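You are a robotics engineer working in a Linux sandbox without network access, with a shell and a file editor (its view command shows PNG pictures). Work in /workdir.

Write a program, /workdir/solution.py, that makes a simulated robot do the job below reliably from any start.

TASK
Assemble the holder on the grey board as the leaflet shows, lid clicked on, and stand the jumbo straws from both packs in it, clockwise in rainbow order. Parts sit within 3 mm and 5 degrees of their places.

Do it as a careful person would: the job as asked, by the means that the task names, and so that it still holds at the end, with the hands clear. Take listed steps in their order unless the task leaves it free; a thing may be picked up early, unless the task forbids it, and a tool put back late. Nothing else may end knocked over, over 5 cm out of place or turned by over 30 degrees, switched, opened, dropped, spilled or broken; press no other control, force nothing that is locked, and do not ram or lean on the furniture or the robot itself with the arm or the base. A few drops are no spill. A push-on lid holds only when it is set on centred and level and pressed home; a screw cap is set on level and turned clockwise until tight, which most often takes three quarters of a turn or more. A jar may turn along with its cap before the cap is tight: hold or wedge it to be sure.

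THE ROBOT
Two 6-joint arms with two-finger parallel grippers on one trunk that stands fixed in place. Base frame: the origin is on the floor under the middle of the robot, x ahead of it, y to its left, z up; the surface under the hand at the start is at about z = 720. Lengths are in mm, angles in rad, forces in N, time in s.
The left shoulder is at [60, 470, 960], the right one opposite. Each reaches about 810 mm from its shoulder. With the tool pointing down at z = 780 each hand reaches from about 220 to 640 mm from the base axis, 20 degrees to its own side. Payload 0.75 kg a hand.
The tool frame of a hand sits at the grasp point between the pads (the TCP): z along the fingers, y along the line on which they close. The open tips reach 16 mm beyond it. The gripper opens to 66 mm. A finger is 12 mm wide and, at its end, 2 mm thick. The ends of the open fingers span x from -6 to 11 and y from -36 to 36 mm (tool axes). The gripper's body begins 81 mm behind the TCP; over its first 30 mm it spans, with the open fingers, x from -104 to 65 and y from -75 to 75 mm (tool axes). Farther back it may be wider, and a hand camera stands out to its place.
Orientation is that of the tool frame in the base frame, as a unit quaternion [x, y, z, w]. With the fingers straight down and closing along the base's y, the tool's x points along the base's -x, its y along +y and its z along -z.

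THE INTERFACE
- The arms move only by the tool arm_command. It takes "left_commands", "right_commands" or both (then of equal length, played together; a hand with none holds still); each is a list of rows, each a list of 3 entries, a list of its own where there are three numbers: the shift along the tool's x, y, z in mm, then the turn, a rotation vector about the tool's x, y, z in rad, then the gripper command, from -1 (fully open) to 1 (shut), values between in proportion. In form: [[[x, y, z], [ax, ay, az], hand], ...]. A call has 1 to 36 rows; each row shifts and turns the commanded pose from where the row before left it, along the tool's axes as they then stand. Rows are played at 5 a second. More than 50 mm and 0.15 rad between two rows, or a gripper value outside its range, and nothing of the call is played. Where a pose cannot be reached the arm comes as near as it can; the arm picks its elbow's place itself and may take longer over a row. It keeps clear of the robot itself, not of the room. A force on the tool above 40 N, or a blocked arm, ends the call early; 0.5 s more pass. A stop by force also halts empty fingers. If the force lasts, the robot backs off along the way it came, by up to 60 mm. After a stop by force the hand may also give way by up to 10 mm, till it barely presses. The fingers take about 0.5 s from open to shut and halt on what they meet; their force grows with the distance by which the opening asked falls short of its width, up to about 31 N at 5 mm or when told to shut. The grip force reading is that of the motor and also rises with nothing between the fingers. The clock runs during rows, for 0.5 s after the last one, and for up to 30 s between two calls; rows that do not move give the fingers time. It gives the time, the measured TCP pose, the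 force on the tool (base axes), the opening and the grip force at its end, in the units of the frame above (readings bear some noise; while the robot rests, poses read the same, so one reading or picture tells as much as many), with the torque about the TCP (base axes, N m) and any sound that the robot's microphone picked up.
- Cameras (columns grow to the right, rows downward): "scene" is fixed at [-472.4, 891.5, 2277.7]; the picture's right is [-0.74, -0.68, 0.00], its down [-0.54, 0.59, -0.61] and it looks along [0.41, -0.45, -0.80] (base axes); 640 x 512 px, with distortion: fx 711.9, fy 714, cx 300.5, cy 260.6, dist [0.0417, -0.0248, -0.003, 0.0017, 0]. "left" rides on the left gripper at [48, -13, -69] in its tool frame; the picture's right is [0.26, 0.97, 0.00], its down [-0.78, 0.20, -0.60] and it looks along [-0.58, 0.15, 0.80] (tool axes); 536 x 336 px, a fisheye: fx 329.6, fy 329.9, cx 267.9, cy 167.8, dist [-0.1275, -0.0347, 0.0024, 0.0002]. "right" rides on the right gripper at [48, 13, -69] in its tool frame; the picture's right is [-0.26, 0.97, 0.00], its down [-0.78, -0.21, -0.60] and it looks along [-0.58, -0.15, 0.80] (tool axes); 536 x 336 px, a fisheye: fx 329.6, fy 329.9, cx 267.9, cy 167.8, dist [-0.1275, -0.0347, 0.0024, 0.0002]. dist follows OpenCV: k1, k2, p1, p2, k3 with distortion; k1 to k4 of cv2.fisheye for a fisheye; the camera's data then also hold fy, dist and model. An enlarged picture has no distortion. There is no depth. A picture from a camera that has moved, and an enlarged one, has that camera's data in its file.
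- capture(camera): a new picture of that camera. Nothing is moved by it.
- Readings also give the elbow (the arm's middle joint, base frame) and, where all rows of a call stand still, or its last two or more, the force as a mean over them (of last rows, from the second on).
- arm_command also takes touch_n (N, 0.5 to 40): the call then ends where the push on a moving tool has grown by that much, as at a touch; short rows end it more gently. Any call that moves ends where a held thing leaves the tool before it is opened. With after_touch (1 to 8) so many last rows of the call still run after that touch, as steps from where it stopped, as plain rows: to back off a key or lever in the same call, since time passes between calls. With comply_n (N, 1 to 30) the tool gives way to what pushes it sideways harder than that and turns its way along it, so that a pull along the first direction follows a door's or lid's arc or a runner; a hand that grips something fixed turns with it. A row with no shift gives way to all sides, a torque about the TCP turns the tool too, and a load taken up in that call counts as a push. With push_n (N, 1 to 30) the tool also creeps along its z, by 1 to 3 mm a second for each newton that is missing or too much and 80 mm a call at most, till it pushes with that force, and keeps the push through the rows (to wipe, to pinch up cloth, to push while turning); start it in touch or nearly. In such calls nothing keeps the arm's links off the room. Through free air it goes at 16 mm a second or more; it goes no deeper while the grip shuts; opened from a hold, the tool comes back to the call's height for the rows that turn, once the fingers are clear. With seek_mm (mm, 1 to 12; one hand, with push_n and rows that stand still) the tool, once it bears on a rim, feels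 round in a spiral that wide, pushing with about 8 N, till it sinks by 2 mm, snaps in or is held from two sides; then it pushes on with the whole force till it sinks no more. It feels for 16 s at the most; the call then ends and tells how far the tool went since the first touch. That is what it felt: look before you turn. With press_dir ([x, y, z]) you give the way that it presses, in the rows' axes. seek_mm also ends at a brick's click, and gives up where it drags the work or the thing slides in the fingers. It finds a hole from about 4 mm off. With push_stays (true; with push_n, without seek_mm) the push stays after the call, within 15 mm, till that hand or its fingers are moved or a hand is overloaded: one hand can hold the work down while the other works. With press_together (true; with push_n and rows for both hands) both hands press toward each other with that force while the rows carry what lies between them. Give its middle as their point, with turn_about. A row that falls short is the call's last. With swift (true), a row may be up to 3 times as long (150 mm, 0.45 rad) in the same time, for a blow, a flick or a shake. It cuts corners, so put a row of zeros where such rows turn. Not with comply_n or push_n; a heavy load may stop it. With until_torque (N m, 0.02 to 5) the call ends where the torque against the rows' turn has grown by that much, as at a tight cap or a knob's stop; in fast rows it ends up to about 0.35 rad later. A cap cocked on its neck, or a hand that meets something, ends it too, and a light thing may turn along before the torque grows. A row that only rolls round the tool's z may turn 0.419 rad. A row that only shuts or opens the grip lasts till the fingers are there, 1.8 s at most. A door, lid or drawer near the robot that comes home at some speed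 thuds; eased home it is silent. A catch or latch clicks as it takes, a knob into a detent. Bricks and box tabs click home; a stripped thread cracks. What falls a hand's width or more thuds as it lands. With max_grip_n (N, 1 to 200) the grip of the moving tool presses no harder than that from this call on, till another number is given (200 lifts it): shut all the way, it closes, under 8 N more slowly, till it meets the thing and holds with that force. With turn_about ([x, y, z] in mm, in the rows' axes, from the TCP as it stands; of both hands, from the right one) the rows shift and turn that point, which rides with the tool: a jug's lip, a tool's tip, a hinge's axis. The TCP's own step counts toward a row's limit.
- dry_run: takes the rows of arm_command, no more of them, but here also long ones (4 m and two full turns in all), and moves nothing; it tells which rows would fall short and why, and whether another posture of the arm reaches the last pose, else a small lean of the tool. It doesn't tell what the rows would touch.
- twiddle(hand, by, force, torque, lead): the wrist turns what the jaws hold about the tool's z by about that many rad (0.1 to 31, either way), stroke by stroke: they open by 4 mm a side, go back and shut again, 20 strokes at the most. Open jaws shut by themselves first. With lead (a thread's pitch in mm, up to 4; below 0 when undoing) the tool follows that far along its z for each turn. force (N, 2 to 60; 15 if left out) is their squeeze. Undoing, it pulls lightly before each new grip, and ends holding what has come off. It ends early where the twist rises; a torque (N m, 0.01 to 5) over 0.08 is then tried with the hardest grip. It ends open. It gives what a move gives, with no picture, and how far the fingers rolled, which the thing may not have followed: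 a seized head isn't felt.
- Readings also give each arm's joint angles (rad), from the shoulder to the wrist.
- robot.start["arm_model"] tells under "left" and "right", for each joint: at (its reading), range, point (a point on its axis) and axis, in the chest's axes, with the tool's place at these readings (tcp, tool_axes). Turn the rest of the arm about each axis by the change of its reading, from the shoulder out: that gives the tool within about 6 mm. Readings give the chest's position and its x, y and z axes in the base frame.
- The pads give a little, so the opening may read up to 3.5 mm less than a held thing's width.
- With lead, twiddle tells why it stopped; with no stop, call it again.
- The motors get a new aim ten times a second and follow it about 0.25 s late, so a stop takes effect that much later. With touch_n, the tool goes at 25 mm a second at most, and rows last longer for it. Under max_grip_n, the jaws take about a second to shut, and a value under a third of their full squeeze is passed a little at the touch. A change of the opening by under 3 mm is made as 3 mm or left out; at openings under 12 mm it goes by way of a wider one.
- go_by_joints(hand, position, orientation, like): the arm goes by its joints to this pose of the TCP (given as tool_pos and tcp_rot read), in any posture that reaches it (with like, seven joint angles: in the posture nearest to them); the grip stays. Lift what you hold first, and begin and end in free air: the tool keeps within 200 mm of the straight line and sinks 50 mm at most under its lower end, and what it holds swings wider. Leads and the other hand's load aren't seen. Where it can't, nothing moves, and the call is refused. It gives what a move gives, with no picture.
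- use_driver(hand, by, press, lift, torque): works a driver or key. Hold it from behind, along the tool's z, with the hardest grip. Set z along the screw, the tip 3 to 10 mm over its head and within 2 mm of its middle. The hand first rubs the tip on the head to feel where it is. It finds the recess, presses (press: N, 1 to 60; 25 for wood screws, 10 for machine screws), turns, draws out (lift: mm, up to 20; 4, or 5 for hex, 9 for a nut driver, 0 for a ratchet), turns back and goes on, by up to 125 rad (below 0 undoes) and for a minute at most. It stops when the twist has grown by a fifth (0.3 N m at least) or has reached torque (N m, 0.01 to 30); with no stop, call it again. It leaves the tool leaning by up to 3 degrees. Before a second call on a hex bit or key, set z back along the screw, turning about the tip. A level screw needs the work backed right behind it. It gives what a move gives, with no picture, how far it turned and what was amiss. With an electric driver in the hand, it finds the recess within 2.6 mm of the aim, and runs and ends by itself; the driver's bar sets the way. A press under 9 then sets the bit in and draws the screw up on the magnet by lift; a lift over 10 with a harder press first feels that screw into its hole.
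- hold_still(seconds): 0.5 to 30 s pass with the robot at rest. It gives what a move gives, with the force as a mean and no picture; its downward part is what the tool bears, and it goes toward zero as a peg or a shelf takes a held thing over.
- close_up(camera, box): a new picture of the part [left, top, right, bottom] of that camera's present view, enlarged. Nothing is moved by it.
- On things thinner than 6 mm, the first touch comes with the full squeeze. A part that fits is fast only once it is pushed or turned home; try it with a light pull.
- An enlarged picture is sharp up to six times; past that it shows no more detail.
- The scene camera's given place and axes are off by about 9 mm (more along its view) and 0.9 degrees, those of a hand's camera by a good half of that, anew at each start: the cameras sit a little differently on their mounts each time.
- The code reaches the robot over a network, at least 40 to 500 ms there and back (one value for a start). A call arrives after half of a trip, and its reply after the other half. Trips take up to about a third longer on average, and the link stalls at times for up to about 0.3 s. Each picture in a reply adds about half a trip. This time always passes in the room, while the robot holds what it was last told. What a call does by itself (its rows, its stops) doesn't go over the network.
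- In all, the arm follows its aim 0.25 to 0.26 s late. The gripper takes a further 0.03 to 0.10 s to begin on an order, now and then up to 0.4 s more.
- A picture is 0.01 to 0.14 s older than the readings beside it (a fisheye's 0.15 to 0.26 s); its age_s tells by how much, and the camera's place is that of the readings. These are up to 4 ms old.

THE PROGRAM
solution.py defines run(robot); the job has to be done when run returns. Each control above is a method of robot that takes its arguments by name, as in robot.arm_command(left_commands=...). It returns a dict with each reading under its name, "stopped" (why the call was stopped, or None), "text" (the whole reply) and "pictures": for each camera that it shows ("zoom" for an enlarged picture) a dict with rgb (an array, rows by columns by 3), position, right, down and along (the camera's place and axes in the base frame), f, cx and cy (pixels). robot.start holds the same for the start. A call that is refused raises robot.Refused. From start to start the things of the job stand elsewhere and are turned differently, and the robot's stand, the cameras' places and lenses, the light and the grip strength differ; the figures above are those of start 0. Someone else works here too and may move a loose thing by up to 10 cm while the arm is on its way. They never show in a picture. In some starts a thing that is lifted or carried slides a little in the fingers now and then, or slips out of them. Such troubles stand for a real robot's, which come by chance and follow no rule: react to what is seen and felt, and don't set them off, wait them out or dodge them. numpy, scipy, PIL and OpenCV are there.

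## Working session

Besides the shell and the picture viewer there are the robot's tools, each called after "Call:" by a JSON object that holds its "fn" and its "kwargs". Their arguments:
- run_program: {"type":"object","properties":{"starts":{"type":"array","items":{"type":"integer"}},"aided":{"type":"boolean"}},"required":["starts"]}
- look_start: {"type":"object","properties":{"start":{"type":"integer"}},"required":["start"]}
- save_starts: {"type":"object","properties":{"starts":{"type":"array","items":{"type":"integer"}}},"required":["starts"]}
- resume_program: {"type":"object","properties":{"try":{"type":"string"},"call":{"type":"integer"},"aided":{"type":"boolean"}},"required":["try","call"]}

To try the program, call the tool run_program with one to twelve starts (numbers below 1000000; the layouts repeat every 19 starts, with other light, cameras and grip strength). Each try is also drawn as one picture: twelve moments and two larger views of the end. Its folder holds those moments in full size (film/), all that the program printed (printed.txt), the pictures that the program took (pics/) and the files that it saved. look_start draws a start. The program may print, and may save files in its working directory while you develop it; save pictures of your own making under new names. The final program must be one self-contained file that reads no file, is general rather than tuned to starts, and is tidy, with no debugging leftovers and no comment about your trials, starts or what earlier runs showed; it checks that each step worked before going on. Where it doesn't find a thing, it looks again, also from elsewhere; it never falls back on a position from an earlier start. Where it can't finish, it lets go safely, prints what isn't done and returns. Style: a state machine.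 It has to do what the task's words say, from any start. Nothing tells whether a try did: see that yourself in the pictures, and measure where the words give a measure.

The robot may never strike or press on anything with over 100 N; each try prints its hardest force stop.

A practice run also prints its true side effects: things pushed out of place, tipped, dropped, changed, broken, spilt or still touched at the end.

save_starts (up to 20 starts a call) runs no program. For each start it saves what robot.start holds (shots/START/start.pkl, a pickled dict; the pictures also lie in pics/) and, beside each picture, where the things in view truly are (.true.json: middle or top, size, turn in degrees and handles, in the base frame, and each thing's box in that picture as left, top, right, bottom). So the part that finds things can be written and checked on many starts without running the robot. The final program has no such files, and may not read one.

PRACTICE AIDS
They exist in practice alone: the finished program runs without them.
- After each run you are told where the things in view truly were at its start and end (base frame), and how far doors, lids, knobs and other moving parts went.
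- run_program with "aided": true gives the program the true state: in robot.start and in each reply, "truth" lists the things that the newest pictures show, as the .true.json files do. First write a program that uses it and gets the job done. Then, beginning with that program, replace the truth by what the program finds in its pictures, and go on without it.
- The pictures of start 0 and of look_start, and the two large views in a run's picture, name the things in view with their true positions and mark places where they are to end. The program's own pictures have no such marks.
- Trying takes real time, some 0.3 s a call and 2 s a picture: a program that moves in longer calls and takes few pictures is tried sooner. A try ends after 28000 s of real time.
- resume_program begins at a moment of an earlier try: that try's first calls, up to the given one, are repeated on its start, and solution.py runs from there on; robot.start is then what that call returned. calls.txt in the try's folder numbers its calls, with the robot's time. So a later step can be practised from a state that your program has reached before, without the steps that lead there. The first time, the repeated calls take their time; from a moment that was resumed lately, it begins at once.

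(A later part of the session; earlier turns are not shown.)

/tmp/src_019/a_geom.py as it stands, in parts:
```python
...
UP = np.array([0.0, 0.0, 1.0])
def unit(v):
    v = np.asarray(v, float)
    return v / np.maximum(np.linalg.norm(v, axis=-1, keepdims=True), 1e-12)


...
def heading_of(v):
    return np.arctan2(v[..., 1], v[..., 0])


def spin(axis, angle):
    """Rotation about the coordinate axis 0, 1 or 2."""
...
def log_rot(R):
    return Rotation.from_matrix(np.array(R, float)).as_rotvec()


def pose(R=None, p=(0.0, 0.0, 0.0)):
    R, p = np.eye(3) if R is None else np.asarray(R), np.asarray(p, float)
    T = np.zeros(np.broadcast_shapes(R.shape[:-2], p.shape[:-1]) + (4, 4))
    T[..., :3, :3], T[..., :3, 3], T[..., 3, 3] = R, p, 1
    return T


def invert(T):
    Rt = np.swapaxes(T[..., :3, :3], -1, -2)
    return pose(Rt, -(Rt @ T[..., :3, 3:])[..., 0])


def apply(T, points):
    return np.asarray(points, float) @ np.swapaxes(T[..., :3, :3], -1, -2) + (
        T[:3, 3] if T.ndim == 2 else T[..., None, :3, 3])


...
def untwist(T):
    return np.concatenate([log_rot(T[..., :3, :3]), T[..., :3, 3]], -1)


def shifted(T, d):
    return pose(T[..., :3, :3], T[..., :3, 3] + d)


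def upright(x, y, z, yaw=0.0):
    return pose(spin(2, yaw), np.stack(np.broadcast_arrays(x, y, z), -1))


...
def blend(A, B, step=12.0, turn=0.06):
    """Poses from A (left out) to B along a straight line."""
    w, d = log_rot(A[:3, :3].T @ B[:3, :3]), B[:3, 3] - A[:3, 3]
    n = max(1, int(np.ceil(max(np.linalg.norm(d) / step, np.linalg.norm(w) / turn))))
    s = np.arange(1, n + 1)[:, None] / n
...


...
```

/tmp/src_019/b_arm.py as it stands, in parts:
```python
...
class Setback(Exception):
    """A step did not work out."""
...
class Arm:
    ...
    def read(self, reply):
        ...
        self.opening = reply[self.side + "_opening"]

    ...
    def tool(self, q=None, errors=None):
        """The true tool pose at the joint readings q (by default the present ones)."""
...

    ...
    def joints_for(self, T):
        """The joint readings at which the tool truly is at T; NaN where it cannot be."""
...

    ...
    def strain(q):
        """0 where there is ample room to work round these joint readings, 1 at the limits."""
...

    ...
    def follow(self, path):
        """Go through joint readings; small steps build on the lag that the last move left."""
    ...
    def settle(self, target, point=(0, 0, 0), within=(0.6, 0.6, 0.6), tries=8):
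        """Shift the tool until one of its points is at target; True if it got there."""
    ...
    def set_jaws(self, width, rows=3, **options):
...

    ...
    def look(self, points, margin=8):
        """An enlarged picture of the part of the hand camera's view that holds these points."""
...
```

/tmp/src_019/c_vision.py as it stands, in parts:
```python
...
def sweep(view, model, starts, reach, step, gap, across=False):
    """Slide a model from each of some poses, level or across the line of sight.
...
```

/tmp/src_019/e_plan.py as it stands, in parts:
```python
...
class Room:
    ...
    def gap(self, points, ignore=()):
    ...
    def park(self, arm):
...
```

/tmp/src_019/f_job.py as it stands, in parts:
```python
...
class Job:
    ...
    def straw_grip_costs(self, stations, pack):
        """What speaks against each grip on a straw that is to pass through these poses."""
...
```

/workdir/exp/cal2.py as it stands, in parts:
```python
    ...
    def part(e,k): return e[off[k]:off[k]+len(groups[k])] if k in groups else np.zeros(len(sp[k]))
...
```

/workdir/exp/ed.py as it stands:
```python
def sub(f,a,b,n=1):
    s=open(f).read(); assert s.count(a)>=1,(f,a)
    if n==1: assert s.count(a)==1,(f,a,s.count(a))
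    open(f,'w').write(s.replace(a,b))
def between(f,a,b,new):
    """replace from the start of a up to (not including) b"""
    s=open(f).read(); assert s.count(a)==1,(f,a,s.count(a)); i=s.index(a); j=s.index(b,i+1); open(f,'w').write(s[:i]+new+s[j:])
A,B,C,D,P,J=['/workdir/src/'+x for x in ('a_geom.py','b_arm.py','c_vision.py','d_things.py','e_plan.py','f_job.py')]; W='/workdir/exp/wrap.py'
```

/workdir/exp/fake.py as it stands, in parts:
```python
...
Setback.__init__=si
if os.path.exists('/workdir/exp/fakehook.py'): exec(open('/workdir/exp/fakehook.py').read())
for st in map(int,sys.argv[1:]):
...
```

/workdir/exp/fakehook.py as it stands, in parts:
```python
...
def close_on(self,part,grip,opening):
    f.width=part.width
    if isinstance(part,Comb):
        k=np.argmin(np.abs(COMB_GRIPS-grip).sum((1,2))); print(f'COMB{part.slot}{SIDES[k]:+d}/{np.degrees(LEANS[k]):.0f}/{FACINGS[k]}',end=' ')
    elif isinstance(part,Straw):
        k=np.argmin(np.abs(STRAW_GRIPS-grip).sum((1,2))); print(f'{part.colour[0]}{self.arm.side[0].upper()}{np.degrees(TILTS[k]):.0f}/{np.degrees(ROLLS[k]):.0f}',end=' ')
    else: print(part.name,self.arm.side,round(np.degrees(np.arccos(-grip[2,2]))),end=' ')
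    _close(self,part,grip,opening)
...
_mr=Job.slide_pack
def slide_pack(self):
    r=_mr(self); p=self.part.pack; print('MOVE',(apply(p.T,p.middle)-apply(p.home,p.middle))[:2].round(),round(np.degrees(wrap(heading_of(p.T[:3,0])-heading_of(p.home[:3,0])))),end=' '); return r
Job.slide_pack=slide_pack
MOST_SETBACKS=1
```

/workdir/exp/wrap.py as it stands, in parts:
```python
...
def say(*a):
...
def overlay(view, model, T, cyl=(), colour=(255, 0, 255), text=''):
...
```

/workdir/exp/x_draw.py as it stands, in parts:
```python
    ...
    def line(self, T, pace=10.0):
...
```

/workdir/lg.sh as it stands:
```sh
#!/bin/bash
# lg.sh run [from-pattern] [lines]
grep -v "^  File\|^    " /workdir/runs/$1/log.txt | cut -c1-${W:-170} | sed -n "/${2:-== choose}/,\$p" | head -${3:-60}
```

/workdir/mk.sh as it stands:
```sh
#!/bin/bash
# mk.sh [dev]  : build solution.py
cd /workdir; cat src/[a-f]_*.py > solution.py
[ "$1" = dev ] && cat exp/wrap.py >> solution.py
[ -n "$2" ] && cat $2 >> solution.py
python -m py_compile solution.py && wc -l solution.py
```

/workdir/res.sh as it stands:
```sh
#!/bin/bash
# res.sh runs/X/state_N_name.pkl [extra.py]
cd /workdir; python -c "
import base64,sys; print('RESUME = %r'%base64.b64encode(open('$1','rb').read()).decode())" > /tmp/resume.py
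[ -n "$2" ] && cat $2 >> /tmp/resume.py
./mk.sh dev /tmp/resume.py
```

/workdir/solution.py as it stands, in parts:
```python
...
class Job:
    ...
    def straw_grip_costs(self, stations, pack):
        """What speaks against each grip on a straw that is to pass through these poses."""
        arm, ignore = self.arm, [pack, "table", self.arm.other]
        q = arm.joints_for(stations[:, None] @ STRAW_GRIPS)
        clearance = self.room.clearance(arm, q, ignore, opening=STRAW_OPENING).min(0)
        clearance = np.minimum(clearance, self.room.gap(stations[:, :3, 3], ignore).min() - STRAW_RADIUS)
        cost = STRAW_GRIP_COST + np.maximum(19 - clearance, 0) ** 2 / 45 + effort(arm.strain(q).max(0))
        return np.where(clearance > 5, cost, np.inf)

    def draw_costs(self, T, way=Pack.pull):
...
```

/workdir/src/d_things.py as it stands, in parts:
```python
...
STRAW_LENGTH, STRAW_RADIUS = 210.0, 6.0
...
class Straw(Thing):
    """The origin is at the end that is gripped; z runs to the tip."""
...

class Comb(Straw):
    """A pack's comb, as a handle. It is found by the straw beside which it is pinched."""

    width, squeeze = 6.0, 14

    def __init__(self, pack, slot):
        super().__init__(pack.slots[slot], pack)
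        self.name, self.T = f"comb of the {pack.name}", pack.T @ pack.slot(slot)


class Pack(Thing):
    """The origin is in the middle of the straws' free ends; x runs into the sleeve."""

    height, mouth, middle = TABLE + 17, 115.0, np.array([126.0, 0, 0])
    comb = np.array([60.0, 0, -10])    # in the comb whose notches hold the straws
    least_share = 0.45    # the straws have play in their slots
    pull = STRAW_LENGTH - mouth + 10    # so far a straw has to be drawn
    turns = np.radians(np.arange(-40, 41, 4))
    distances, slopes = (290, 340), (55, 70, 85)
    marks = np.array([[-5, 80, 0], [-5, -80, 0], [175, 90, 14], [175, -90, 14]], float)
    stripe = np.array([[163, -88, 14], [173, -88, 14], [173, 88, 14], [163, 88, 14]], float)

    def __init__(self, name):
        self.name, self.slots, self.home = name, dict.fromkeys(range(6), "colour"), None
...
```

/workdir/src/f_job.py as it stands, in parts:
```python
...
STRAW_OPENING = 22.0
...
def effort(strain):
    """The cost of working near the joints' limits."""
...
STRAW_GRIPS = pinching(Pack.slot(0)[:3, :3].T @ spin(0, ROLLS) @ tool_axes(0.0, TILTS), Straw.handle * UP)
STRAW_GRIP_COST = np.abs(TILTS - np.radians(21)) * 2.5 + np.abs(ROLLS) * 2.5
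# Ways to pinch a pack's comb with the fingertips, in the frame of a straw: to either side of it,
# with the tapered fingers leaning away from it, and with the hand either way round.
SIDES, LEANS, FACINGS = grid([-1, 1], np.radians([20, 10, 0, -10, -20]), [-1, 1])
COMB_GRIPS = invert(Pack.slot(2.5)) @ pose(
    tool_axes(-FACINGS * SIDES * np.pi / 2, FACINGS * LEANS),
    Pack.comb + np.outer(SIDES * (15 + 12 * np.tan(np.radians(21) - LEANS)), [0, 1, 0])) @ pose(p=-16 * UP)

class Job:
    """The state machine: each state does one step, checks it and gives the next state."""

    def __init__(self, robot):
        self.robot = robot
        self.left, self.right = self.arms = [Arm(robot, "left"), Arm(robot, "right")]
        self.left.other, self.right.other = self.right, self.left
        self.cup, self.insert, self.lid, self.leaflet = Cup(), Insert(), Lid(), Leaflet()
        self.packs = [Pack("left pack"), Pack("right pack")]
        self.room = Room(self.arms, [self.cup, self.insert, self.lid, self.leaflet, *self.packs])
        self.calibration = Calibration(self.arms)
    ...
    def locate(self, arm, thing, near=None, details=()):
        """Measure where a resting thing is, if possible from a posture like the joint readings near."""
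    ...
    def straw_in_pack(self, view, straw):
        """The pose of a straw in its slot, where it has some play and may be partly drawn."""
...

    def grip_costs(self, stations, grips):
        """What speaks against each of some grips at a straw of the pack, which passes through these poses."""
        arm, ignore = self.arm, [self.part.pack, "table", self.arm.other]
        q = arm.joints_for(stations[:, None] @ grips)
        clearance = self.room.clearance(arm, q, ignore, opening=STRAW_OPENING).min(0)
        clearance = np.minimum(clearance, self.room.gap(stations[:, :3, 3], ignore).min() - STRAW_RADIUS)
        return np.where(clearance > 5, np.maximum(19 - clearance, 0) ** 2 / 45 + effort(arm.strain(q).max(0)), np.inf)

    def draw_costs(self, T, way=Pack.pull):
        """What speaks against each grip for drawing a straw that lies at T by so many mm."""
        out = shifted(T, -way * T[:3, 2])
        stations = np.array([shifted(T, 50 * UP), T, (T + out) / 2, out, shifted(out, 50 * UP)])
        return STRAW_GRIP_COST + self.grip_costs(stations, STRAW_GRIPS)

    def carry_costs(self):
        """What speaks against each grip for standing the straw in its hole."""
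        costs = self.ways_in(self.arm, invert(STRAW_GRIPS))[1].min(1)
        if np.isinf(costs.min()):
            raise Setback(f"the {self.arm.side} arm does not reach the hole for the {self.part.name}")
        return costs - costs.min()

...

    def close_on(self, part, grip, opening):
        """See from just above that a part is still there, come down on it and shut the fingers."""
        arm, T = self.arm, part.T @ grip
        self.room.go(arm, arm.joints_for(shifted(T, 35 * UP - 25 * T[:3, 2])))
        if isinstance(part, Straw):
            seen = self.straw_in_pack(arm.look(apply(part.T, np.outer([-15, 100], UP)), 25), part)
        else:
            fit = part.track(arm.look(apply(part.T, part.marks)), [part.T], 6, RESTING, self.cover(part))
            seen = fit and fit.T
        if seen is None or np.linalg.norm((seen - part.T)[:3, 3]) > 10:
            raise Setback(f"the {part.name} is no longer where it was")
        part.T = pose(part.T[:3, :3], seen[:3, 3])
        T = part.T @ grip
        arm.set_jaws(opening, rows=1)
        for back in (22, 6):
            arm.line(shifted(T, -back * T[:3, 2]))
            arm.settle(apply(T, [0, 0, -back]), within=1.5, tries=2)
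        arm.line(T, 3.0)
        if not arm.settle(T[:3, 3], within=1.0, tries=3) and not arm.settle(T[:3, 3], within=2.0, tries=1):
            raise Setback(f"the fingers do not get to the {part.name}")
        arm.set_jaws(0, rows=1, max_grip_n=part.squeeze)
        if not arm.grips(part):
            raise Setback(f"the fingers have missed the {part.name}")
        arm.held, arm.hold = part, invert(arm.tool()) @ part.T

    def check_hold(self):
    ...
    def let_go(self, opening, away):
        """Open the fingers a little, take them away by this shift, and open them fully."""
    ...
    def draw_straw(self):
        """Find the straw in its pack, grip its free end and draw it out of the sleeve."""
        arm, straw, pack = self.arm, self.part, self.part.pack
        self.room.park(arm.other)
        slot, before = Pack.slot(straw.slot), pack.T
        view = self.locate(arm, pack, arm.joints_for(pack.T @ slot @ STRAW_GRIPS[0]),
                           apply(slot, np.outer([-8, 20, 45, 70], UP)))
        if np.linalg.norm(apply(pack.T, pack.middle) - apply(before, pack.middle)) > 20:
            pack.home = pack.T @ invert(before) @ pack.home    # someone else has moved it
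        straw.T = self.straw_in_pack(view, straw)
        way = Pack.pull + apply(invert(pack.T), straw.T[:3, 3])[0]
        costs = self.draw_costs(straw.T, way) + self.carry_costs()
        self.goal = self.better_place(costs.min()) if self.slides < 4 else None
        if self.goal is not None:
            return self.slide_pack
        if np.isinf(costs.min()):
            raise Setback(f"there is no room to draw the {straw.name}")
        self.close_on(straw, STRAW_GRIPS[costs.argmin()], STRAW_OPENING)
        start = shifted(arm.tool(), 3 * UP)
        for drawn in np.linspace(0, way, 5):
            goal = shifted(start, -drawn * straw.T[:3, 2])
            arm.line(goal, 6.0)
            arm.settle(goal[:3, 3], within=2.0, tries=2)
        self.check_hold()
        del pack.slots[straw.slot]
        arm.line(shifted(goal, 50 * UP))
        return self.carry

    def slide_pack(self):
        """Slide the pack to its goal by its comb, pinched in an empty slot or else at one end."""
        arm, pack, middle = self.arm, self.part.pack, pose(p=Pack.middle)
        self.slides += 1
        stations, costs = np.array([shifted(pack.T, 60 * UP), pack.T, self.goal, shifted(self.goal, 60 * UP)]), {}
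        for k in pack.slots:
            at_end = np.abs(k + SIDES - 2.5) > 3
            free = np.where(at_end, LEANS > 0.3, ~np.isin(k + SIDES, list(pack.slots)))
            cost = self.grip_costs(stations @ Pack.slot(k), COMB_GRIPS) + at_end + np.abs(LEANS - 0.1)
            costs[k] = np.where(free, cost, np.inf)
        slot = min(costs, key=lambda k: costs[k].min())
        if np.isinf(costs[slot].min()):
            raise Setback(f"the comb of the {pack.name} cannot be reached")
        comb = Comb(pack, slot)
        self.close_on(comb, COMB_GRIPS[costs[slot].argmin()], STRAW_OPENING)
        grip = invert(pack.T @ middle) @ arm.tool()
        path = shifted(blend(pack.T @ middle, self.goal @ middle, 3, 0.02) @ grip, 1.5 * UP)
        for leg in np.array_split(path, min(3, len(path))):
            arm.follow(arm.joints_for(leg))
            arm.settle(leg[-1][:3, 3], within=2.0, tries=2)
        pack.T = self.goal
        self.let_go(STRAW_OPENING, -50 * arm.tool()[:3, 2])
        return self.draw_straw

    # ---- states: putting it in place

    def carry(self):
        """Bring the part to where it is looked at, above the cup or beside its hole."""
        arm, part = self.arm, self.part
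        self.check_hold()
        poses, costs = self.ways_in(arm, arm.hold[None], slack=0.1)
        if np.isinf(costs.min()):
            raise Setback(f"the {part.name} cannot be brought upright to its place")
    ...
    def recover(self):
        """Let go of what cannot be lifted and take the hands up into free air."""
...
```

```bash
cd /workdir; cp -r src /tmp/src_comb; cat > /tmp/e.py <<'E'
exec(open('/workdir/exp/ed.py').read())
between(J,"# Ways to pinch a pack's comb","\n\nclass Job",'''# The same, between the pack's two combs: from there a straw takes the pack along sideways.
SLIDING_GRIPS = shifted(STRAW_GRIPS, (Pack.between_combs - Straw.handle) * UP)
''')
between(J,'    def slide_pack','    # ---- states: putting it in place','''    def slide_pack(self):
        """Slide the pack to its goal by the straw that is best to get at."""
        arm, pack, middle = self.arm, self.part.pack, pose(p=Pack.middle)
        self.slides += 1
        stations = np.array([shifted(pack.T, 50 * UP), pack.T, self.goal, shifted(self.goal, 50 * UP)])
        costs = {k: self.grip_costs(stations @ Pack.slot(k), SLIDING_GRIPS) + 0.05 * abs(k - 2.5)
                 for k in pack.slots}
        slot = min(costs, key=lambda k: costs[k].min())
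        if np.isinf(costs[slot].min()):
            raise Setback(f"the {pack.name} cannot be reached")
        handle = Straw(pack.slots[slot], pack)
        handle.T = pack.T @ Pack.slot(slot)
        self.close_on(handle, SLIDING_GRIPS[costs[slot].argmin()], STRAW_OPENING)
        path = blend(pack.T @ middle, self.goal @ middle, 3, 0.02) @ invert(pack.T @ middle) @ arm.tool()
        for leg in np.array_split(path, min(4, len(path))):
            arm.follow(arm.joints_for(leg))
            arm.settle(leg[-1][:3, 3], within=(2.0, 2.0, 1.0), tries=2)
        pack.T = self.goal
        self.let_go(STRAW_OPENING, 50 * unit(UP - 0.7 * arm.tool()[:3, 2]))
        return self.draw_straw

''')
sub(J,'''        return np.where(clearance > 5, np.maximum(19 - clearance, 0) ** 2 / 45 + effort(arm.strain(q).max(0)), np.inf)
''','''        cost = STRAW_GRIP_COST + np.maximum(19 - clearance, 0) ** 2 / 45 + effort(arm.strain(q).max(0))
        return np.where(clearance > 5, cost, np.inf)
''')
sub(J,"return STRAW_GRIP_COST + self.grip_costs(stations, STRAW_GRIPS)","return self.grip_costs(stations, STRAW_GRIPS)")
between(D,'class Comb(Straw)','class Pack(Thing)','')
sub(D,"    comb = np.array([60.0, 0, -10])    # in the comb whose notches hold the straws\n","    between_combs = 88.0    # the straws lie in the shallow notches of two combs\n")
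E
python /tmp/e.py
python - <<'E'
s=open('/workdir/exp/fakehook.py').read()
s=s.replace("""    if isinstance(part,Comb):
        k=np.argmin(np.abs(COMB_GRIPS-grip).sum((1,2))); print(f'COMB{part.slot}{SIDES[k]:+d}/{np.degrees(LEANS[k]):.0f}/{FACINGS[k]}',end=' ')
    elif isinstance(part,Straw):""","    if isinstance(part,Straw):")
open('/workdir/exp/fakehook.py','w').write(s)
E
cat > exp/x_sl.py <<'E'
def on_resume(job, name):
    osl = Job.slide_pack
    def slide(self):
        T0 = self.part.pack.T; osl(self); pack = self.part.pack; goal = pack.T
        view = self.locate(self.arm, pack, None, np.array([[-8, -84, 0], [-8, 84, 0]]))
        out = []
        for k, c in pack.slots.items():
            try: out.append(f"{c[:2]}{np.degrees(untwist(invert(pack.T @ Pack.slot(k)) @ self.straw_in_pack(view, Straw(c, pack)))[0]):+.1f}")
            except Setback: out.append('?')
        m = pose(p=Pack.middle)
        print('asked', (untwist(invert(T0 @ m) @ goal @ m) * [57.3,57.3,57.3,1,1,1])[2:5], 'lag', (untwist(invert(goal @ m) @ pack.T @ m) * [57.3,57.3,57.3,1,1,1])[2:5], *out)
    Job.slide_pack = slide
    return 'slide_pack'
E
ls runs/019_start{9,16,8}/state_*slide*; ./res.sh runs/019_start9/state_0342_slide_pack.pkl exp/x_sl.py
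```

```text
runs/019_start16/state_0332_slide_pack.pkl
runs/019_start16/state_0401_slide_pack.pkl
runs/019_start8/state_0379_slide_pack.pkl
runs/019_start9/state_0342_slide_pack.pkl
runs/019_start9/state_0599_slide_pack.pkl
1858 solution.py
```

Call:
{"fn": "resume_program", "kwargs": {"try": "019_start9", "call": 342}}

```text
start 9: the program ran to its end; ended at 753 s after 19 calls; force stops 0; side effects: none; picture: runs/022_start9/film.png
truly, at the start (base frame, mm): straw holder middle [322.0, 0.0, 778.0], turned -92.0 degrees; drain insert middle [317.0, -135.0, 770.0], turned -92.0 degrees; jumbo straw middle [280.0, 360.0, 737.0], turned 100.0 degrees; jumbo straw middle [308.0, 365.0, 737.0], turned 100.0 degrees; jumbo straw middle [336.0, 370.0, 737.0], turned 100.0 degrees; jumbo straw middle [363.0, 375.0, 737.0], turned 100.0 degrees; jumbo straw middle [391.0, 380.0, 737.0], turned 100.0 degrees; jumbo straw middle [418.0, 385.0, 737.0], turned 100.0 degrees; jumbo straw middle [283.0, -400.0, 737.0], turned -70.0 degrees; jumbo straw middle [309.0, -390.0, 737.0], turned -70.0 degrees; jumbo straw middle [336.0, -380.0, 737.0], turned -70.0 degrees; jumbo straw middle [362.0, -370.0, 737.0], turned -70.0 degrees; jumbo straw middle [388.0, -360.0, 737.0], turned -70.0 degrees; jumbo straw middle [414.0, -351.0, 737.0], turned -70.0 degrees; holder lid middle [327.0, 136.0, 746.0], turned -92.0 degrees; straw holder leaflet middle [525.0, 0.0, 853.0], turned -90.0 degrees
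truly, at the end (base frame, mm): straw holder middle [322.0, -1.0, 778.0], turned -92.0 degrees; drain insert middle [323.0, -2.0, 775.0], turned -93.0 degrees; jumbo straw middle [263.0, 370.0, 737.0], turned 98.0 degrees; jumbo straw middle [291.0, 371.0, 737.0], turned 98.0 degrees; jumbo straw middle [358.0, -3.0, 844.0], turned -98.0 degrees; jumbo straw middle [346.0, 372.0, 737.0], turned -107.0 degrees; jumbo straw middle [375.0, 374.0, 737.0], turned 98.0 degrees; jumbo straw middle [403.0, 375.0, 737.0], turned 98.0 degrees; jumbo straw middle [283.0, -400.0, 737.0], turned -41.0 degrees; jumbo straw middle [352.0, -21.0, 844.0], turned 81.0 degrees; jumbo straw middle [336.0, -380.0, 737.0], turned -41.0 degrees; jumbo straw middle [362.0, -370.0, 737.0], turned -41.0 degrees; jumbo straw middle [388.0, -360.0, 737.0], turned -41.0 degrees; jumbo straw middle [414.0, -351.0, 737.0], turned -41.0 degrees; holder lid middle [322.0, -1.0, 844.0], turned -92.0 degrees; straw pack middle [332.0, 392.0, 735.0], turned -88.0 degrees
asked [-12.4   3.5  11.2] lag [ 3.9 -1.4  2. ] or+0.1 ye-0.1 gr-1.2 bl-0.0 pu+0.0
Not done: orange straw of the left pack, orange straw of the right pack, yellow straw of the left pack, yellow straw of the right pack, green straw of the left pack, green straw of the right pack, blue straw of the left pack, blue straw of the right pack, purple straw of the left pack, purple straw of the right pack
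calls 361 pictures 2 time 567
```

```bash
cd /workdir; cat > exp/x_sl.py <<'E'
def on_resume(job, name):
    osl = Job.slide_pack
    m = pose(p=Pack.middle)
    def slide(self):
      for side in (0, 1):
        self.arm = self.arms[side]; pack = self.packs[side]; self.part = Straw('purple', pack); sg = self.arm.sign
        self.room.park(self.arm.other); self.locate(self.arm, pack); home = pack.T @ m
        for dx, dy, turn in [(-20, 20, -24), (0, 0, 0), (-30, 20, -20), (10, 0, 4), (-10, 30, -28), (0, 0, 0), (-30, 20, -24), (0, 0, 0)]:
            T0 = pack.T
            self.goal = upright(home[0, 3] + dx, home[1, 3] + sg * dy, pack.height, heading_of(home[:3, 0]) + sg * np.radians(turn)) @ invert(m)
            try: osl(self)
            except Setback as e: print(e); self.recover(); continue
            goal = pack.T
            view = self.locate(self.arm, pack, None, np.array([[-8, -84, 0], [-8, 84, 0]]))
            out = []
            for k, c in pack.slots.items():
                try: out.append(f"{c[:2]}{np.degrees(untwist(invert(pack.T @ Pack.slot(k)) @ self.straw_in_pack(view, Straw(c, pack)))[0]):+.1f}")
                except Setback: out.append('?')
            print('asked', (untwist(invert(T0 @ m) @ goal @ m) * [57.3,57.3,57.3,1,1,1])[2:5].round(), 'lag', (untwist(invert(goal @ m) @ pack.T @ m) * [57.3,57.3,57.3,1,1,1])[2:5].round(), *out)
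    Job.slide_pack = slide
    return 'slide_pack'
E
./res.sh runs/019_start9/state_0342_slide_pack.pkl exp/x_sl.py
```

```text
1866 solution.py
```

Call:
{"fn": "resume_program", "kwargs": {"try": "019_start9", "call": 342}}

```text
start 9: the program ran to its end; ended at 1070 s after 224 calls; force stops 0; side effects: none; picture: runs/023_start9/film.png
truly, at the start (base frame, mm): straw holder middle [322.0, 0.0, 778.0], turned -92.0 degrees; drain insert middle [317.0, -135.0, 770.0], turned -92.0 degrees; jumbo straw middle [280.0, 360.0, 737.0], turned 100.0 degrees; jumbo straw middle [308.0, 365.0, 737.0], turned 100.0 degrees; jumbo straw middle [336.0, 370.0, 737.0], turned 100.0 degrees; jumbo straw middle [363.0, 375.0, 737.0], turned 100.0 degrees; jumbo straw middle [391.0, 380.0, 737.0], turned 100.0 degrees; jumbo straw middle [418.0, 385.0, 737.0], turned 100.0 degrees; jumbo straw middle [283.0, -400.0, 737.0], turned -70.0 degrees; jumbo straw middle [309.0, -390.0, 737.0], turned -70.0 degrees; jumbo straw middle [336.0, -380.0, 737.0], turned -70.0 degrees; jumbo straw middle [362.0, -370.0, 737.0], turned -70.0 degrees; jumbo straw middle [388.0, -360.0, 737.0], turned -70.0 degrees; jumbo straw middle [414.0, -351.0, 737.0], turned -70.0 degrees; holder lid middle [327.0, 136.0, 746.0], turned -92.0 degrees; straw holder leaflet middle [525.0, 0.0, 853.0], turned -90.0 degrees
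truly, at the end (base frame, mm): straw holder middle [322.0, -1.0, 778.0], turned -92.0 degrees; drain insert middle [323.0, -2.0, 775.0], turned -93.0 degrees; jumbo straw middle [276.0, 368.0, 737.0], turned 103.0 degrees; jumbo straw middle [304.0, 372.0, 737.0], turned 103.0 degrees; jumbo straw middle [358.0, -3.0, 844.0], turned -98.0 degrees; jumbo straw middle [360.0, 376.0, 737.0], turned 9.0 degrees; jumbo straw middle [387.0, 383.0, 737.0], turned -107.0 degrees; jumbo straw middle [415.0, 386.0, 737.0], turned 103.0 degrees; jumbo straw middle [283.0, -405.0, 737.0], turned -84.0 degrees; jumbo straw middle [352.0, -21.0, 844.0], turned 81.0 degrees; jumbo straw middle [334.0, -381.0, 737.0], turned -83.0 degrees; jumbo straw middle [359.0, -370.0, 737.0], turned -82.0 degrees; jumbo straw middle [385.0, -358.0, 737.0], turned 157.0 degrees; jumbo straw middle [412.0, -348.0, 737.0], turned 156.0 degrees; holder lid middle [322.0, -1.0, 844.0], turned -92.0 degrees; straw pack middle [355.0, -393.0, 735.0], turned -66.0 degrees
asked [-24.  23.  16.] lag [ 6. -4. -0.] or+0.2 ye+0.2 gr-1.4 bl-0.0 pu+0.3
asked [ 18. -13. -23.] lag [-5.  2. -1.] or+0.1 ye+0.1 gr+1.2 bl+0.1 pu+0.2
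asked [-15.  21.  29.] lag [ 3. -2. -4.] or+0.1 ye+0.3 gr-1.4 bl+0.0 pu+0.4
the green straw of the left pack is no longer where it was
asked [-11.  15. -15.] lag [ 4. -1.  5.] or-0.1 ye+0.4 gr-1.7 bl-0.2 pu+0.3
asked [ 24. -26. -22.] lag [-9.  5. -1.] or-0.0 ye+0.4 gr+0.9 bl+0.1 pu+0.4
asked [-15.  15.  30.] lag [ 3. -4. -2.] or-0.1 ye+0.2 gr-1.4 bl+0.1 pu+0.2
asked [ 21. -10. -32.] lag [-3.  5.  1.] or-0.1 ye-0.1 gr+1.8 bl-0.0 pu+0.1
asked [ 24.  12. -26.] lag [-4. -5. -2.] or+1.9 ye+0.0 gr-0.1 bl-0.1 pu-0.1
the orange straw of the right pack is no longer where it was
the orange straw of the right pack is no longer where it was
the orange straw of the right pack is no longer where it was
the orange straw of the right pack is no longer where it was
the orange straw of the right pack is no longer where it was
the orange straw of the right pack is no longer where it was
asked [-20.   2.  31.] lag [ 4. -1.  0.] or-1.9 ye+0.2 gr-0.1 bl+0.0 pu-0.1
Not done: orange straw of the left pack, orange straw of the right pack, yellow straw of the left pack, yellow straw of the right pack, green straw of the left pack, green straw of the right pack, blue straw of the left pack, blue straw of the right pack, purple straw of the left pack, purple straw of the right pack
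calls 566 pictures 27 time 313
```

```bash
cd /workdir; cat > /tmp/e.py <<'E'
exec(open('/workdir/exp/ed.py').read())
between(J,"# The same, between the pack's two combs","\n\nclass Job",'')
between(J,'    def grip_costs','    def carry_costs','''    def straw_grip_costs(self, stations):
        """What speaks against each grip on a straw of the pack that is to pass through these poses."""
        arm, ignore = self.arm, [self.part.pack, "table", self.arm.other]
        q = arm.joints_for(stations[:, None] @ STRAW_GRIPS)
        clearance = self.room.clearance(arm, q, ignore, opening=STRAW_OPENING).min(0)
        clearance = np.minimum(clearance, self.room.gap(stations[:, :3, 3], ignore).min() - STRAW_RADIUS)
        cost = STRAW_GRIP_COST + np.maximum(19 - clearance, 0) ** 2 / 45 + effort(arm.strain(q).max(0))
        return np.where(clearance > 5, cost, np.inf)

    def draw_costs(self, T, way=Pack.pull):
        """What speaks against each grip for drawing a straw that lies at T by so many mm."""
        out = shifted(T, -way * T[:3, 2])
        return self.straw_grip_costs(np.array([shifted(T, 50 * UP), T, (T + out) / 2, out, shifted(out, 50 * UP)]))

''')
sub(J,'''    def close_on(self, part, grip, opening):
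        """See from just above that a part is still there, come down on it and shut the fingers."""
''','''    def close_on(self, part, grip, opening, along=0.0):
        """See from just above that a part is still there, come down on it and shut the fingers.

        along: how far along the part's axis the fingers go on between looking and gripping."""
''')
sub(J,'''        T = part.T @ grip
        arm.set_jaws(opening, rows=1)
''','''        T = part.T @ shifted(grip, along * UP)
        arm.set_jaws(opening, rows=1)
        if along:
            arm.line(shifted(T, -50 * T[:3, 2]))
''')
between(J,"        self.close_on(straw, STRAW_GRIPS[costs.argmin()]",'    # ---- states: putting it in place','''        self.close_on(straw, STRAW_GRIPS[costs.argmin()], STRAW_OPENING)
        # A straw that lies askew rides on a tooth of the inner comb: it is turned back into its notch.
        askew = log_rot(straw.T[:3, :3].T @ (pack.T @ slot)[:3, :3])[0]
        start, comb = arm.tool(), straw.T @ pose(p=(Pack.comb - Pack.pull + Pack.pull) * UP)
        if abs(askew) > 0.04:
            for turn in (spin(0, askew), spin(0, askew) @ spin(1, -0.045)):
                start = comb @ pose(turn) @ invert(comb) @ straw.T @ invert(arm.hold)
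                arm.follow(arm.joints_for(blend(arm.tool(), start, 2, 0.02)))
        stops = shifted(start, 3 * UP - np.outer(np.linspace(0, way, 5), pack.T[:3, 0]))
        self.pull(stops)
        if self.came_along(straw):
            self.pull(stops[-2::-1])
            raise Setback(f"the {straw.name} sticks in it")
        del pack.slots[straw.slot]
        arm.line(shifted(stops[-1], 50 * UP))
        return self.carry

    def pull(self, stops):
        for T in stops:
            self.arm.line(T, 6.0)
            self.arm.settle(T[:3, 3], within=2.0, tries=2)
        self.check_hold()

    def came_along(self, straw):
        """Whether the hand's camera shows that the pack has followed the straw that was drawn."""
        pack = copy.copy(straw.pack)
        pack.slots = {k: colour for k, colour in pack.slots.items() if k != straw.slot}
        guesses = shifted(pack.T, -np.outer(np.arange(0, Pack.pull + 4, 4), pack.T[:3, 0]))
        view = self.arm.look(apply(guesses[-1], pack.marks))
        T, score = sweep(view, pack.outline, guesses, 3.0, 1.5, 2.0)
        say("  came", round(score, 3), (invert(pack.T) @ T)[:3, 3], round(sweep(view, pack.outline, guesses[4:], 3.0, 1.5, 2.0)[1], 3))
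        overlay(view, pack.outline, T)
        return score > 0.1 and (invert(pack.T) @ T)[0, 3] < -12

    def slide_pack(self):
        """Slide the pack to its goal by the straw that is best to get at.

        Held between the combs, the straw stays in both notches. It has some play, so it turns a little farther."""
        arm, pack, middle = self.arm, self.part.pack, pose(p=Pack.middle)
        self.slides += 1
        along = Pack.comb + 28 - Straw.handle
        play = pose(spin(2, np.clip(heading_of((invert(pack.T) @ self.goal)[:3, 0]), -0.06, 0.06)))
        ends = np.array([pack.T @ middle, self.goal @ middle @ play])
        stations = np.r_[[shifted(pack.T, 50 * UP)], ends @ pose(p=[along, 0, 0] - Pack.middle)]
        costs = {k: self.straw_grip_costs(stations @ Pack.slot(k)) + 0.05 * abs(k - 2.5) for k in pack.slots}
        slot = min(costs, key=lambda k: costs[k].min())
        if np.isinf(costs[slot].min()):
            raise Setback(f"the {pack.name} cannot be reached")
        handle = Straw(pack.slots[slot], pack)
        handle.T = pack.T @ Pack.slot(slot)
        self.close_on(handle, STRAW_GRIPS[costs[slot].argmin()], STRAW_OPENING, along)
        path = blend(*ends, 3, 0.02) @ invert(ends[0]) @ arm.tool()
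        for leg in np.array_split(path, min(4, len(path))):
            arm.follow(arm.joints_for(leg))
            arm.settle(leg[-1][:3, 3], within=(2.0, 2.0, 1.0), tries=2)
        pack.T = self.goal
        self.let_go(STRAW_OPENING, 50 * unit(UP - 0.7 * arm.tool()[:3, 2]))
        return self.draw_straw

''')
sub(J,"(Pack.comb - Pack.pull + Pack.pull) * UP","(way - Pack.pull + Pack.comb - 2 * (way - Pack.pull)) * UP")
sub(J,"(way - Pack.pull + Pack.comb - 2 * (way - Pack.pull)) * UP","(Pack.comb + Pack.pull - way) * UP")
sub(D,"    between_combs = 88.0    # the straws lie in the shallow notches of two combs\n","    comb = 60.0    # the straws lie in the shallow notches of this comb, and of one inside the sleeve\n")
E
python /tmp/e.py; grep -n -A8 "^def pose" src/a_geom.py
cat > exp/x_dr.py <<'E'
def on_resume(job, name):
    def carry(self):
        pack = self.part.pack; T = pack.T
        self.arm.line(shifted(self.arm.tool(), 30 * UP))
    Job.carry = carry
    Job.recover = lambda self: None
E
./res.sh runs/019_start9/state_0548_draw_straw.pkl exp/x_dr.py
```

```text
54:def pose(R=None, p=(0.0, 0.0, 0.0)):
55-    R, p = np.eye(3) if R is None else np.asarray(R), np.asarray(p, float)
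56-    T = np.zeros(np.broadcast_shapes(R.shape[:-2], p.shape[:-1]) + (4, 4))
57-    T[..., :3, :3], T[..., :3, 3], T[..., 3, 3] = R, p, 1
58-    return T
59-
60-
61-def invert(T):
62-    Rt = np.swapaxes(T[..., :3, :3], -1, -2)
1879 solution.py
```

Call:
{"fn": "resume_program", "kwargs": {"try": "019_start9", "call": 548}}

```text
start 9: the program ran to its end; ended at 1139 s after 23 calls; force stops 0; side effects: sh green1 is still touched; picture: runs/024_start9/film.png
truly, at the start (base frame, mm): straw holder middle [322.0, 0.0, 778.0], turned -92.0 degrees; drain insert middle [317.0, -135.0, 770.0], turned -92.0 degrees; jumbo straw middle [280.0, 360.0, 737.0], turned 100.0 degrees; jumbo straw middle [308.0, 365.0, 737.0], turned 100.0 degrees; jumbo straw middle [336.0, 370.0, 737.0], turned 100.0 degrees; jumbo straw middle [363.0, 375.0, 737.0], turned 100.0 degrees; jumbo straw middle [391.0, 380.0, 737.0], turned 100.0 degrees; jumbo straw middle [418.0, 385.0, 737.0], turned 100.0 degrees; jumbo straw middle [283.0, -400.0, 737.0], turned -70.0 degrees; jumbo straw middle [309.0, -390.0, 737.0], turned -70.0 degrees; jumbo straw middle [336.0, -380.0, 737.0], turned -70.0 degrees; jumbo straw middle [362.0, -370.0, 737.0], turned -70.0 degrees; jumbo straw middle [388.0, -360.0, 737.0], turned -70.0 degrees; jumbo straw middle [414.0, -351.0, 737.0], turned -70.0 degrees; holder lid middle [327.0, 136.0, 746.0], turned -92.0 degrees; straw holder leaflet middle [525.0, 0.0, 853.0], turned -90.0 degrees
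truly, at the end (base frame, mm): straw holder middle [322.0, -1.0, 778.0], turned -92.0 degrees; drain insert middle [323.0, -2.0, 775.0], turned -93.0 degrees; jumbo straw middle [303.0, -32.0, 844.0], turned -109.0 degrees; jumbo straw middle [287.0, 370.0, 737.0], turned 106.0 degrees; jumbo straw middle [358.0, -3.0, 844.0], turned -98.0 degrees; jumbo straw middle [348.0, 269.0, 820.0], turned 125.0 degrees; jumbo straw middle [339.0, -33.0, 844.0], turned -99.0 degrees; jumbo straw middle [398.0, 377.0, 737.0], turned 106.0 degrees; jumbo straw middle [283.0, -400.0, 737.0], turned -77.0 degrees; jumbo straw middle [352.0, -21.0, 844.0], turned 81.0 degrees; jumbo straw middle [336.0, -380.0, 737.0], turned -77.0 degrees; jumbo straw middle [289.0, -18.0, 844.0], turned 100.0 degrees; jumbo straw middle [388.0, -360.0, 737.0], turned -77.0 degrees; jumbo straw middle [320.0, -36.0, 844.0], turned 100.0 degrees; holder lid middle [322.0, -1.0, 844.0], turned -92.0 degrees; parts board middle [322.0, 0.0, 723.0], turned -92.0 degrees
Not done: green straw of the left pack, green straw of the right pack, blue straw of the left pack, blue straw of the right pack, purple straw of the left pack, purple straw of the right pack
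calls 571 pictures 3 time 33
```

```bash
cd /workdir; grep came runs/024_start9/log.txt; ./res.sh runs/019_start9/state_0548_draw_straw.pkl exp/x_dr.py; sed -i 's/abs(askew) > 0.04/abs(askew) > 9/' solution.py
```

```text
[569]   came 0.017 [0.2 3.  0. ] 0.004
1879 solution.py
```

Call:
{"fn": "resume_program", "kwargs": {"try": "019_start9", "call": 548}}

```text
start 9: the program ran to its end; ended at 1142 s after 25 calls; force stops 0; side effects: sh green1 is still touched; picture: runs/025_start9/film.png
truly, at the start (base frame, mm): straw holder middle [322.0, 0.0, 778.0], turned -92.0 degrees; drain insert middle [317.0, -135.0, 770.0], turned -92.0 degrees; jumbo straw middle [280.0, 360.0, 737.0], turned 100.0 degrees; jumbo straw middle [308.0, 365.0, 737.0], turned 100.0 degrees; jumbo straw middle [336.0, 370.0, 737.0], turned 100.0 degrees; jumbo straw middle [363.0, 375.0, 737.0], turned 100.0 degrees; jumbo straw middle [391.0, 380.0, 737.0], turned 100.0 degrees; jumbo straw middle [418.0, 385.0, 737.0], turned 100.0 degrees; jumbo straw middle [283.0, -400.0, 737.0], turned -70.0 degrees; jumbo straw middle [309.0, -390.0, 737.0], turned -70.0 degrees; jumbo straw middle [336.0, -380.0, 737.0], turned -70.0 degrees; jumbo straw middle [362.0, -370.0, 737.0], turned -70.0 degrees; jumbo straw middle [388.0, -360.0, 737.0], turned -70.0 degrees; jumbo straw middle [414.0, -351.0, 737.0], turned -70.0 degrees; holder lid middle [327.0, 136.0, 746.0], turned -92.0 degrees; straw holder leaflet middle [525.0, 0.0, 853.0], turned -90.0 degrees
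truly, at the end (base frame, mm): straw holder middle [322.0, -1.0, 778.0], turned -92.0 degrees; drain insert middle [323.0, -2.0, 775.0], turned -93.0 degrees; jumbo straw middle [303.0, -32.0, 844.0], turned -109.0 degrees; jumbo straw middle [289.0, 369.0, 738.0], turned 95.0 degrees; jumbo straw middle [358.0, -3.0, 844.0], turned -98.0 degrees; jumbo straw middle [346.0, 373.0, 742.0], turned 95.0 degrees; jumbo straw middle [339.0, -33.0, 844.0], turned -99.0 degrees; jumbo straw middle [400.0, 380.0, 738.0], turned 95.0 degrees; jumbo straw middle [283.0, -400.0, 737.0], turned -77.0 degrees; jumbo straw middle [352.0, -21.0, 844.0], turned 81.0 degrees; jumbo straw middle [336.0, -380.0, 737.0], turned -77.0 degrees; jumbo straw middle [290.0, -18.0, 844.0], turned 100.0 degrees; jumbo straw middle [388.0, -360.0, 737.0], turned -77.0 degrees; jumbo straw middle [320.0, -36.0, 844.0], turned 100.0 degrees; holder lid middle [322.0, -1.0, 844.0], turned -92.0 degrees; straw pack middle [329.0, 393.0, 737.0], turned -85.0 degrees
Setback: the green straw of the left pack sticks in it
Not done: green straw of the left pack, green straw of the right pack, blue straw of the left pack, blue straw of the right pack, purple straw of the left pack, purple straw of the right pack
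calls 573 pictures 3 time 45
```

```bash
cd /workdir; grep came runs/025_start9/log.txt; python mont.py /tmp/m.png 2 600x600 runs/024_start9/o003.jpg runs/025_start9/o003.jpg; ./lg.sh 019_start13 "== choose" 24
```

```text
[569]   came 0.236 [-102.3    2.9    0. ] 0.236
[107] == choose  t=248
[107] == pick_part insert t=248
[111]   v34 left cup: ok share 0.86 n 163 at [511.2  69.9 831. ] off [-0.1  0.1 -2.6 -0.5  0.   0. ]
[114]   v35 left insert: ok share 0.95 n 338 at [508.2 -65.4 733.9] off [ 0.   0.1  0.1 -0.8  1.  -0.1]
[117]   v36 left track insert: BAD share 0.00 n 0 at [508.2 -65.4 734. ] off [0. 0. 0. 0. 0. 0.] 0.0s
[117]   SETBACK the insert is no longer where it was
[117] == recover insert t=274
[119] == choose insert t=277
[119] == pick_part insert t=277
[122]   v37 left cup: ok share 0.89 n 172 at [511.5  69.1 830.9] off [-0.   0.1  4.4  0.8  0.3 -0.1]
[125]   v38 left insert: ok share 0.94 n 331 at [508.4 -64.9 733.8] off [ 0.1  0.1  0.  -0.5  0.1 -0.2]
[128]   v39 left track insert: BAD share 0.00 n 0 at [508.4 -64.9 734. ] off [0. 0. 0. 0. 0. 0.] 0.0s
[128]   SETBACK the insert is no longer where it was
[128] == recover insert t=296
[130] == choose insert t=299
[130] == pick_part insert t=299
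[133]   v40 left cup: ok share 0.84 n 164 at [511.3  69.2 831. ] off [ 0.   0.1  1.  -0.1 -0.2 -0. ]
[136]   v41 left insert: ok share 0.95 n 333 at [508.  -65.2 733.9] off [ 0.   0.1 -0.   0.3 -0.4 -0.1]
[139]   v42 left track insert: BAD share 0.00 n 0 at [511.7 -64.5 739.3] off [ 0.   0.   0.  -0.7  3.7  5.3] 0.0s
[139]   SETBACK the insert is no longer where it was
[139] == recover insert t=318
[141] == choose insert t=320
[141] == pick_part insert t=320
[144]   v43 left cup: ok share 1.00 n 180 at [511.2  69.6 831.7] off [-0.2 -0.   0.  -0.4 -0.1  0.7]
```

View /tmp/m.png

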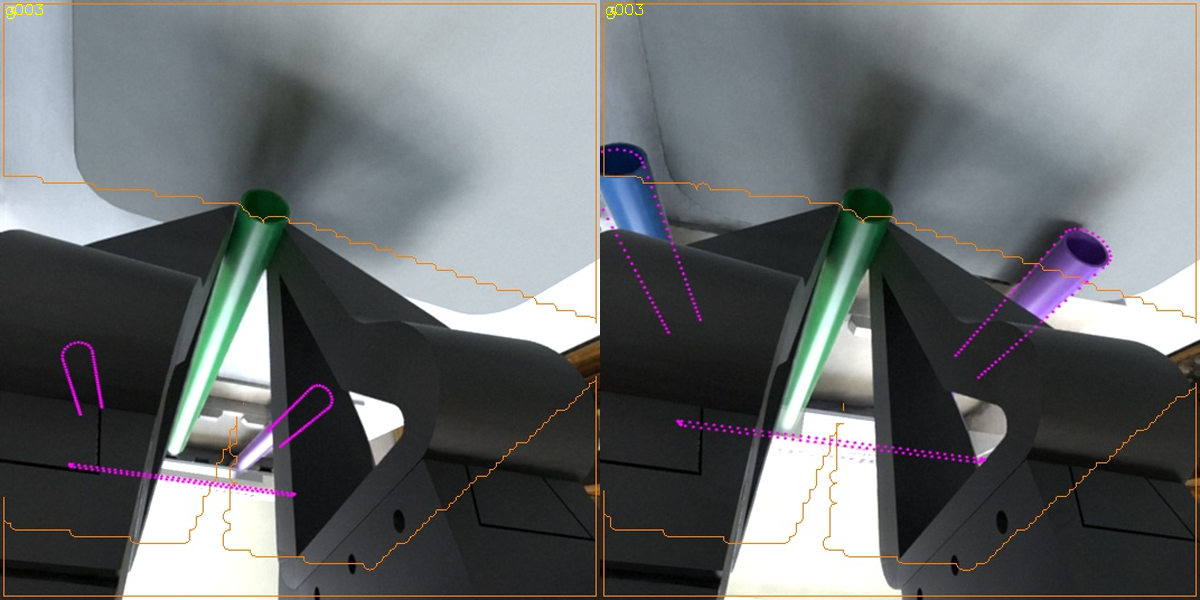

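```bash
cd /workdir; python mont.py /tmp/m2.png 2 500x500 runs/019_start13/o036.jpg runs/019_start13/o042.jpg; grep -h "track insert\|track lid" runs/019_start{2,4,5,12,17}/log.txt | awk '$1+0==0' | grep -n "" | awk -F'[][]' '$2<215' | cut -c1-110 | head -0; for r in 2 4 5 12 17 16; do grep -A8 "== pick_part" runs/019_start$r/log.txt | grep " track " | cut -c1-130; done
```

```text
[119]   v36 left track insert: ok share 1.00 n 107 at [480.1 -62.3 734. ] off [ 0.   0.1  0.  -0.7  0.2 -0. ] 0.1s
[164]   v42 left track lid: ok share 0.96 n 289 at [481.4 209.  748.8] off [-0.1  0.1  0.  -0.5 -0.6  0.2] 0.0s
[118]   v36 right track insert: ok share 1.00 n 185 at [ 511.4 -184.1  734.3] off [ 0.1  0.   0.1 -0.8  0.8  0.3] 0.0s
[160]   v42 left track lid: BAD share 0.06 n 13 at [511.4  87.1 750.3] off [-0.1  0.1 -1.1 -0.1  6.8  1.7] 0.0s
[168]   v44 left track lid: BAD share 0.13 n 37 at [515.3  89.  748.7] off [-0.1  0.1  0.6 -1.8 10.7  0.1] 0.0s
[177]   v47 left track lid: ok share 0.96 n 194 at [497.9  57.7 748.1] off [ 0.1  0.1  0.   0.1 -0.5 -0.5] 0.0s
[117]   v36 right track insert: ok share 1.00 n 121 at [ 411.3 -100.9  734.6] off [ 0.  -0.  -0.1  0.4  0.5  0.6] 0.1s
[161]   v42 left track lid: ok share 0.96 n 291 at [432.1 170.7 749.1] off [-0.   0.1 -0.   0.1  0.   0.5] 0.0s
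[118]   v36 right track insert: ok share 1.00 n 251 at [ 404.9 -196.2  734.2] off [-0.1  0.  -0.1  0.4  0.3  0.2] 0.1s
[158]   v42 left track lid: ok share 0.98 n 222 at [420.5  76.5 748.3] off [ 0.   0.2  0.   0.1 -0.2 -0.3] 0.0s
[119]   v36 right track insert: ok share 1.00 n 110 at [ 471.6 -117.5  733.9] off [-0.   0.  -0.   0.   0.6 -0.1] 0.1s
[160]   v42 left track lid: ok share 0.97 n 228 at [456.1 154.3 748.8] off [-0.1  0.1  0.  -0.3 -0.3  0.2] 0.0s
[180]   v45 left track lid: ok share 0.97 n 229 at [460.8 157.3 748.7] off [-0.1  0.1  0.  -0.1  0.2  0.1] 0.0s
[115]   v35 right track insert: BAD share 0.06 n 22 at [ 305.8 -202.4  732.6] off [ 0.  -0.  -2.2  0.9  3.4 -1.4] 0.0s
[124]   v38 right track insert: ok share 1.00 n 293 at [ 322.4 -178.3  733.8] off [-0.  -0.1 -0.  -1.7  0.4 -0.2] 0.0s
[166]   v44 right track lid: ok share 0.96 n 275 at [300.4  71.  747.5] off [-0.1 -0.1  0.  -0.4  0.1 -1.1] 0.0s
```

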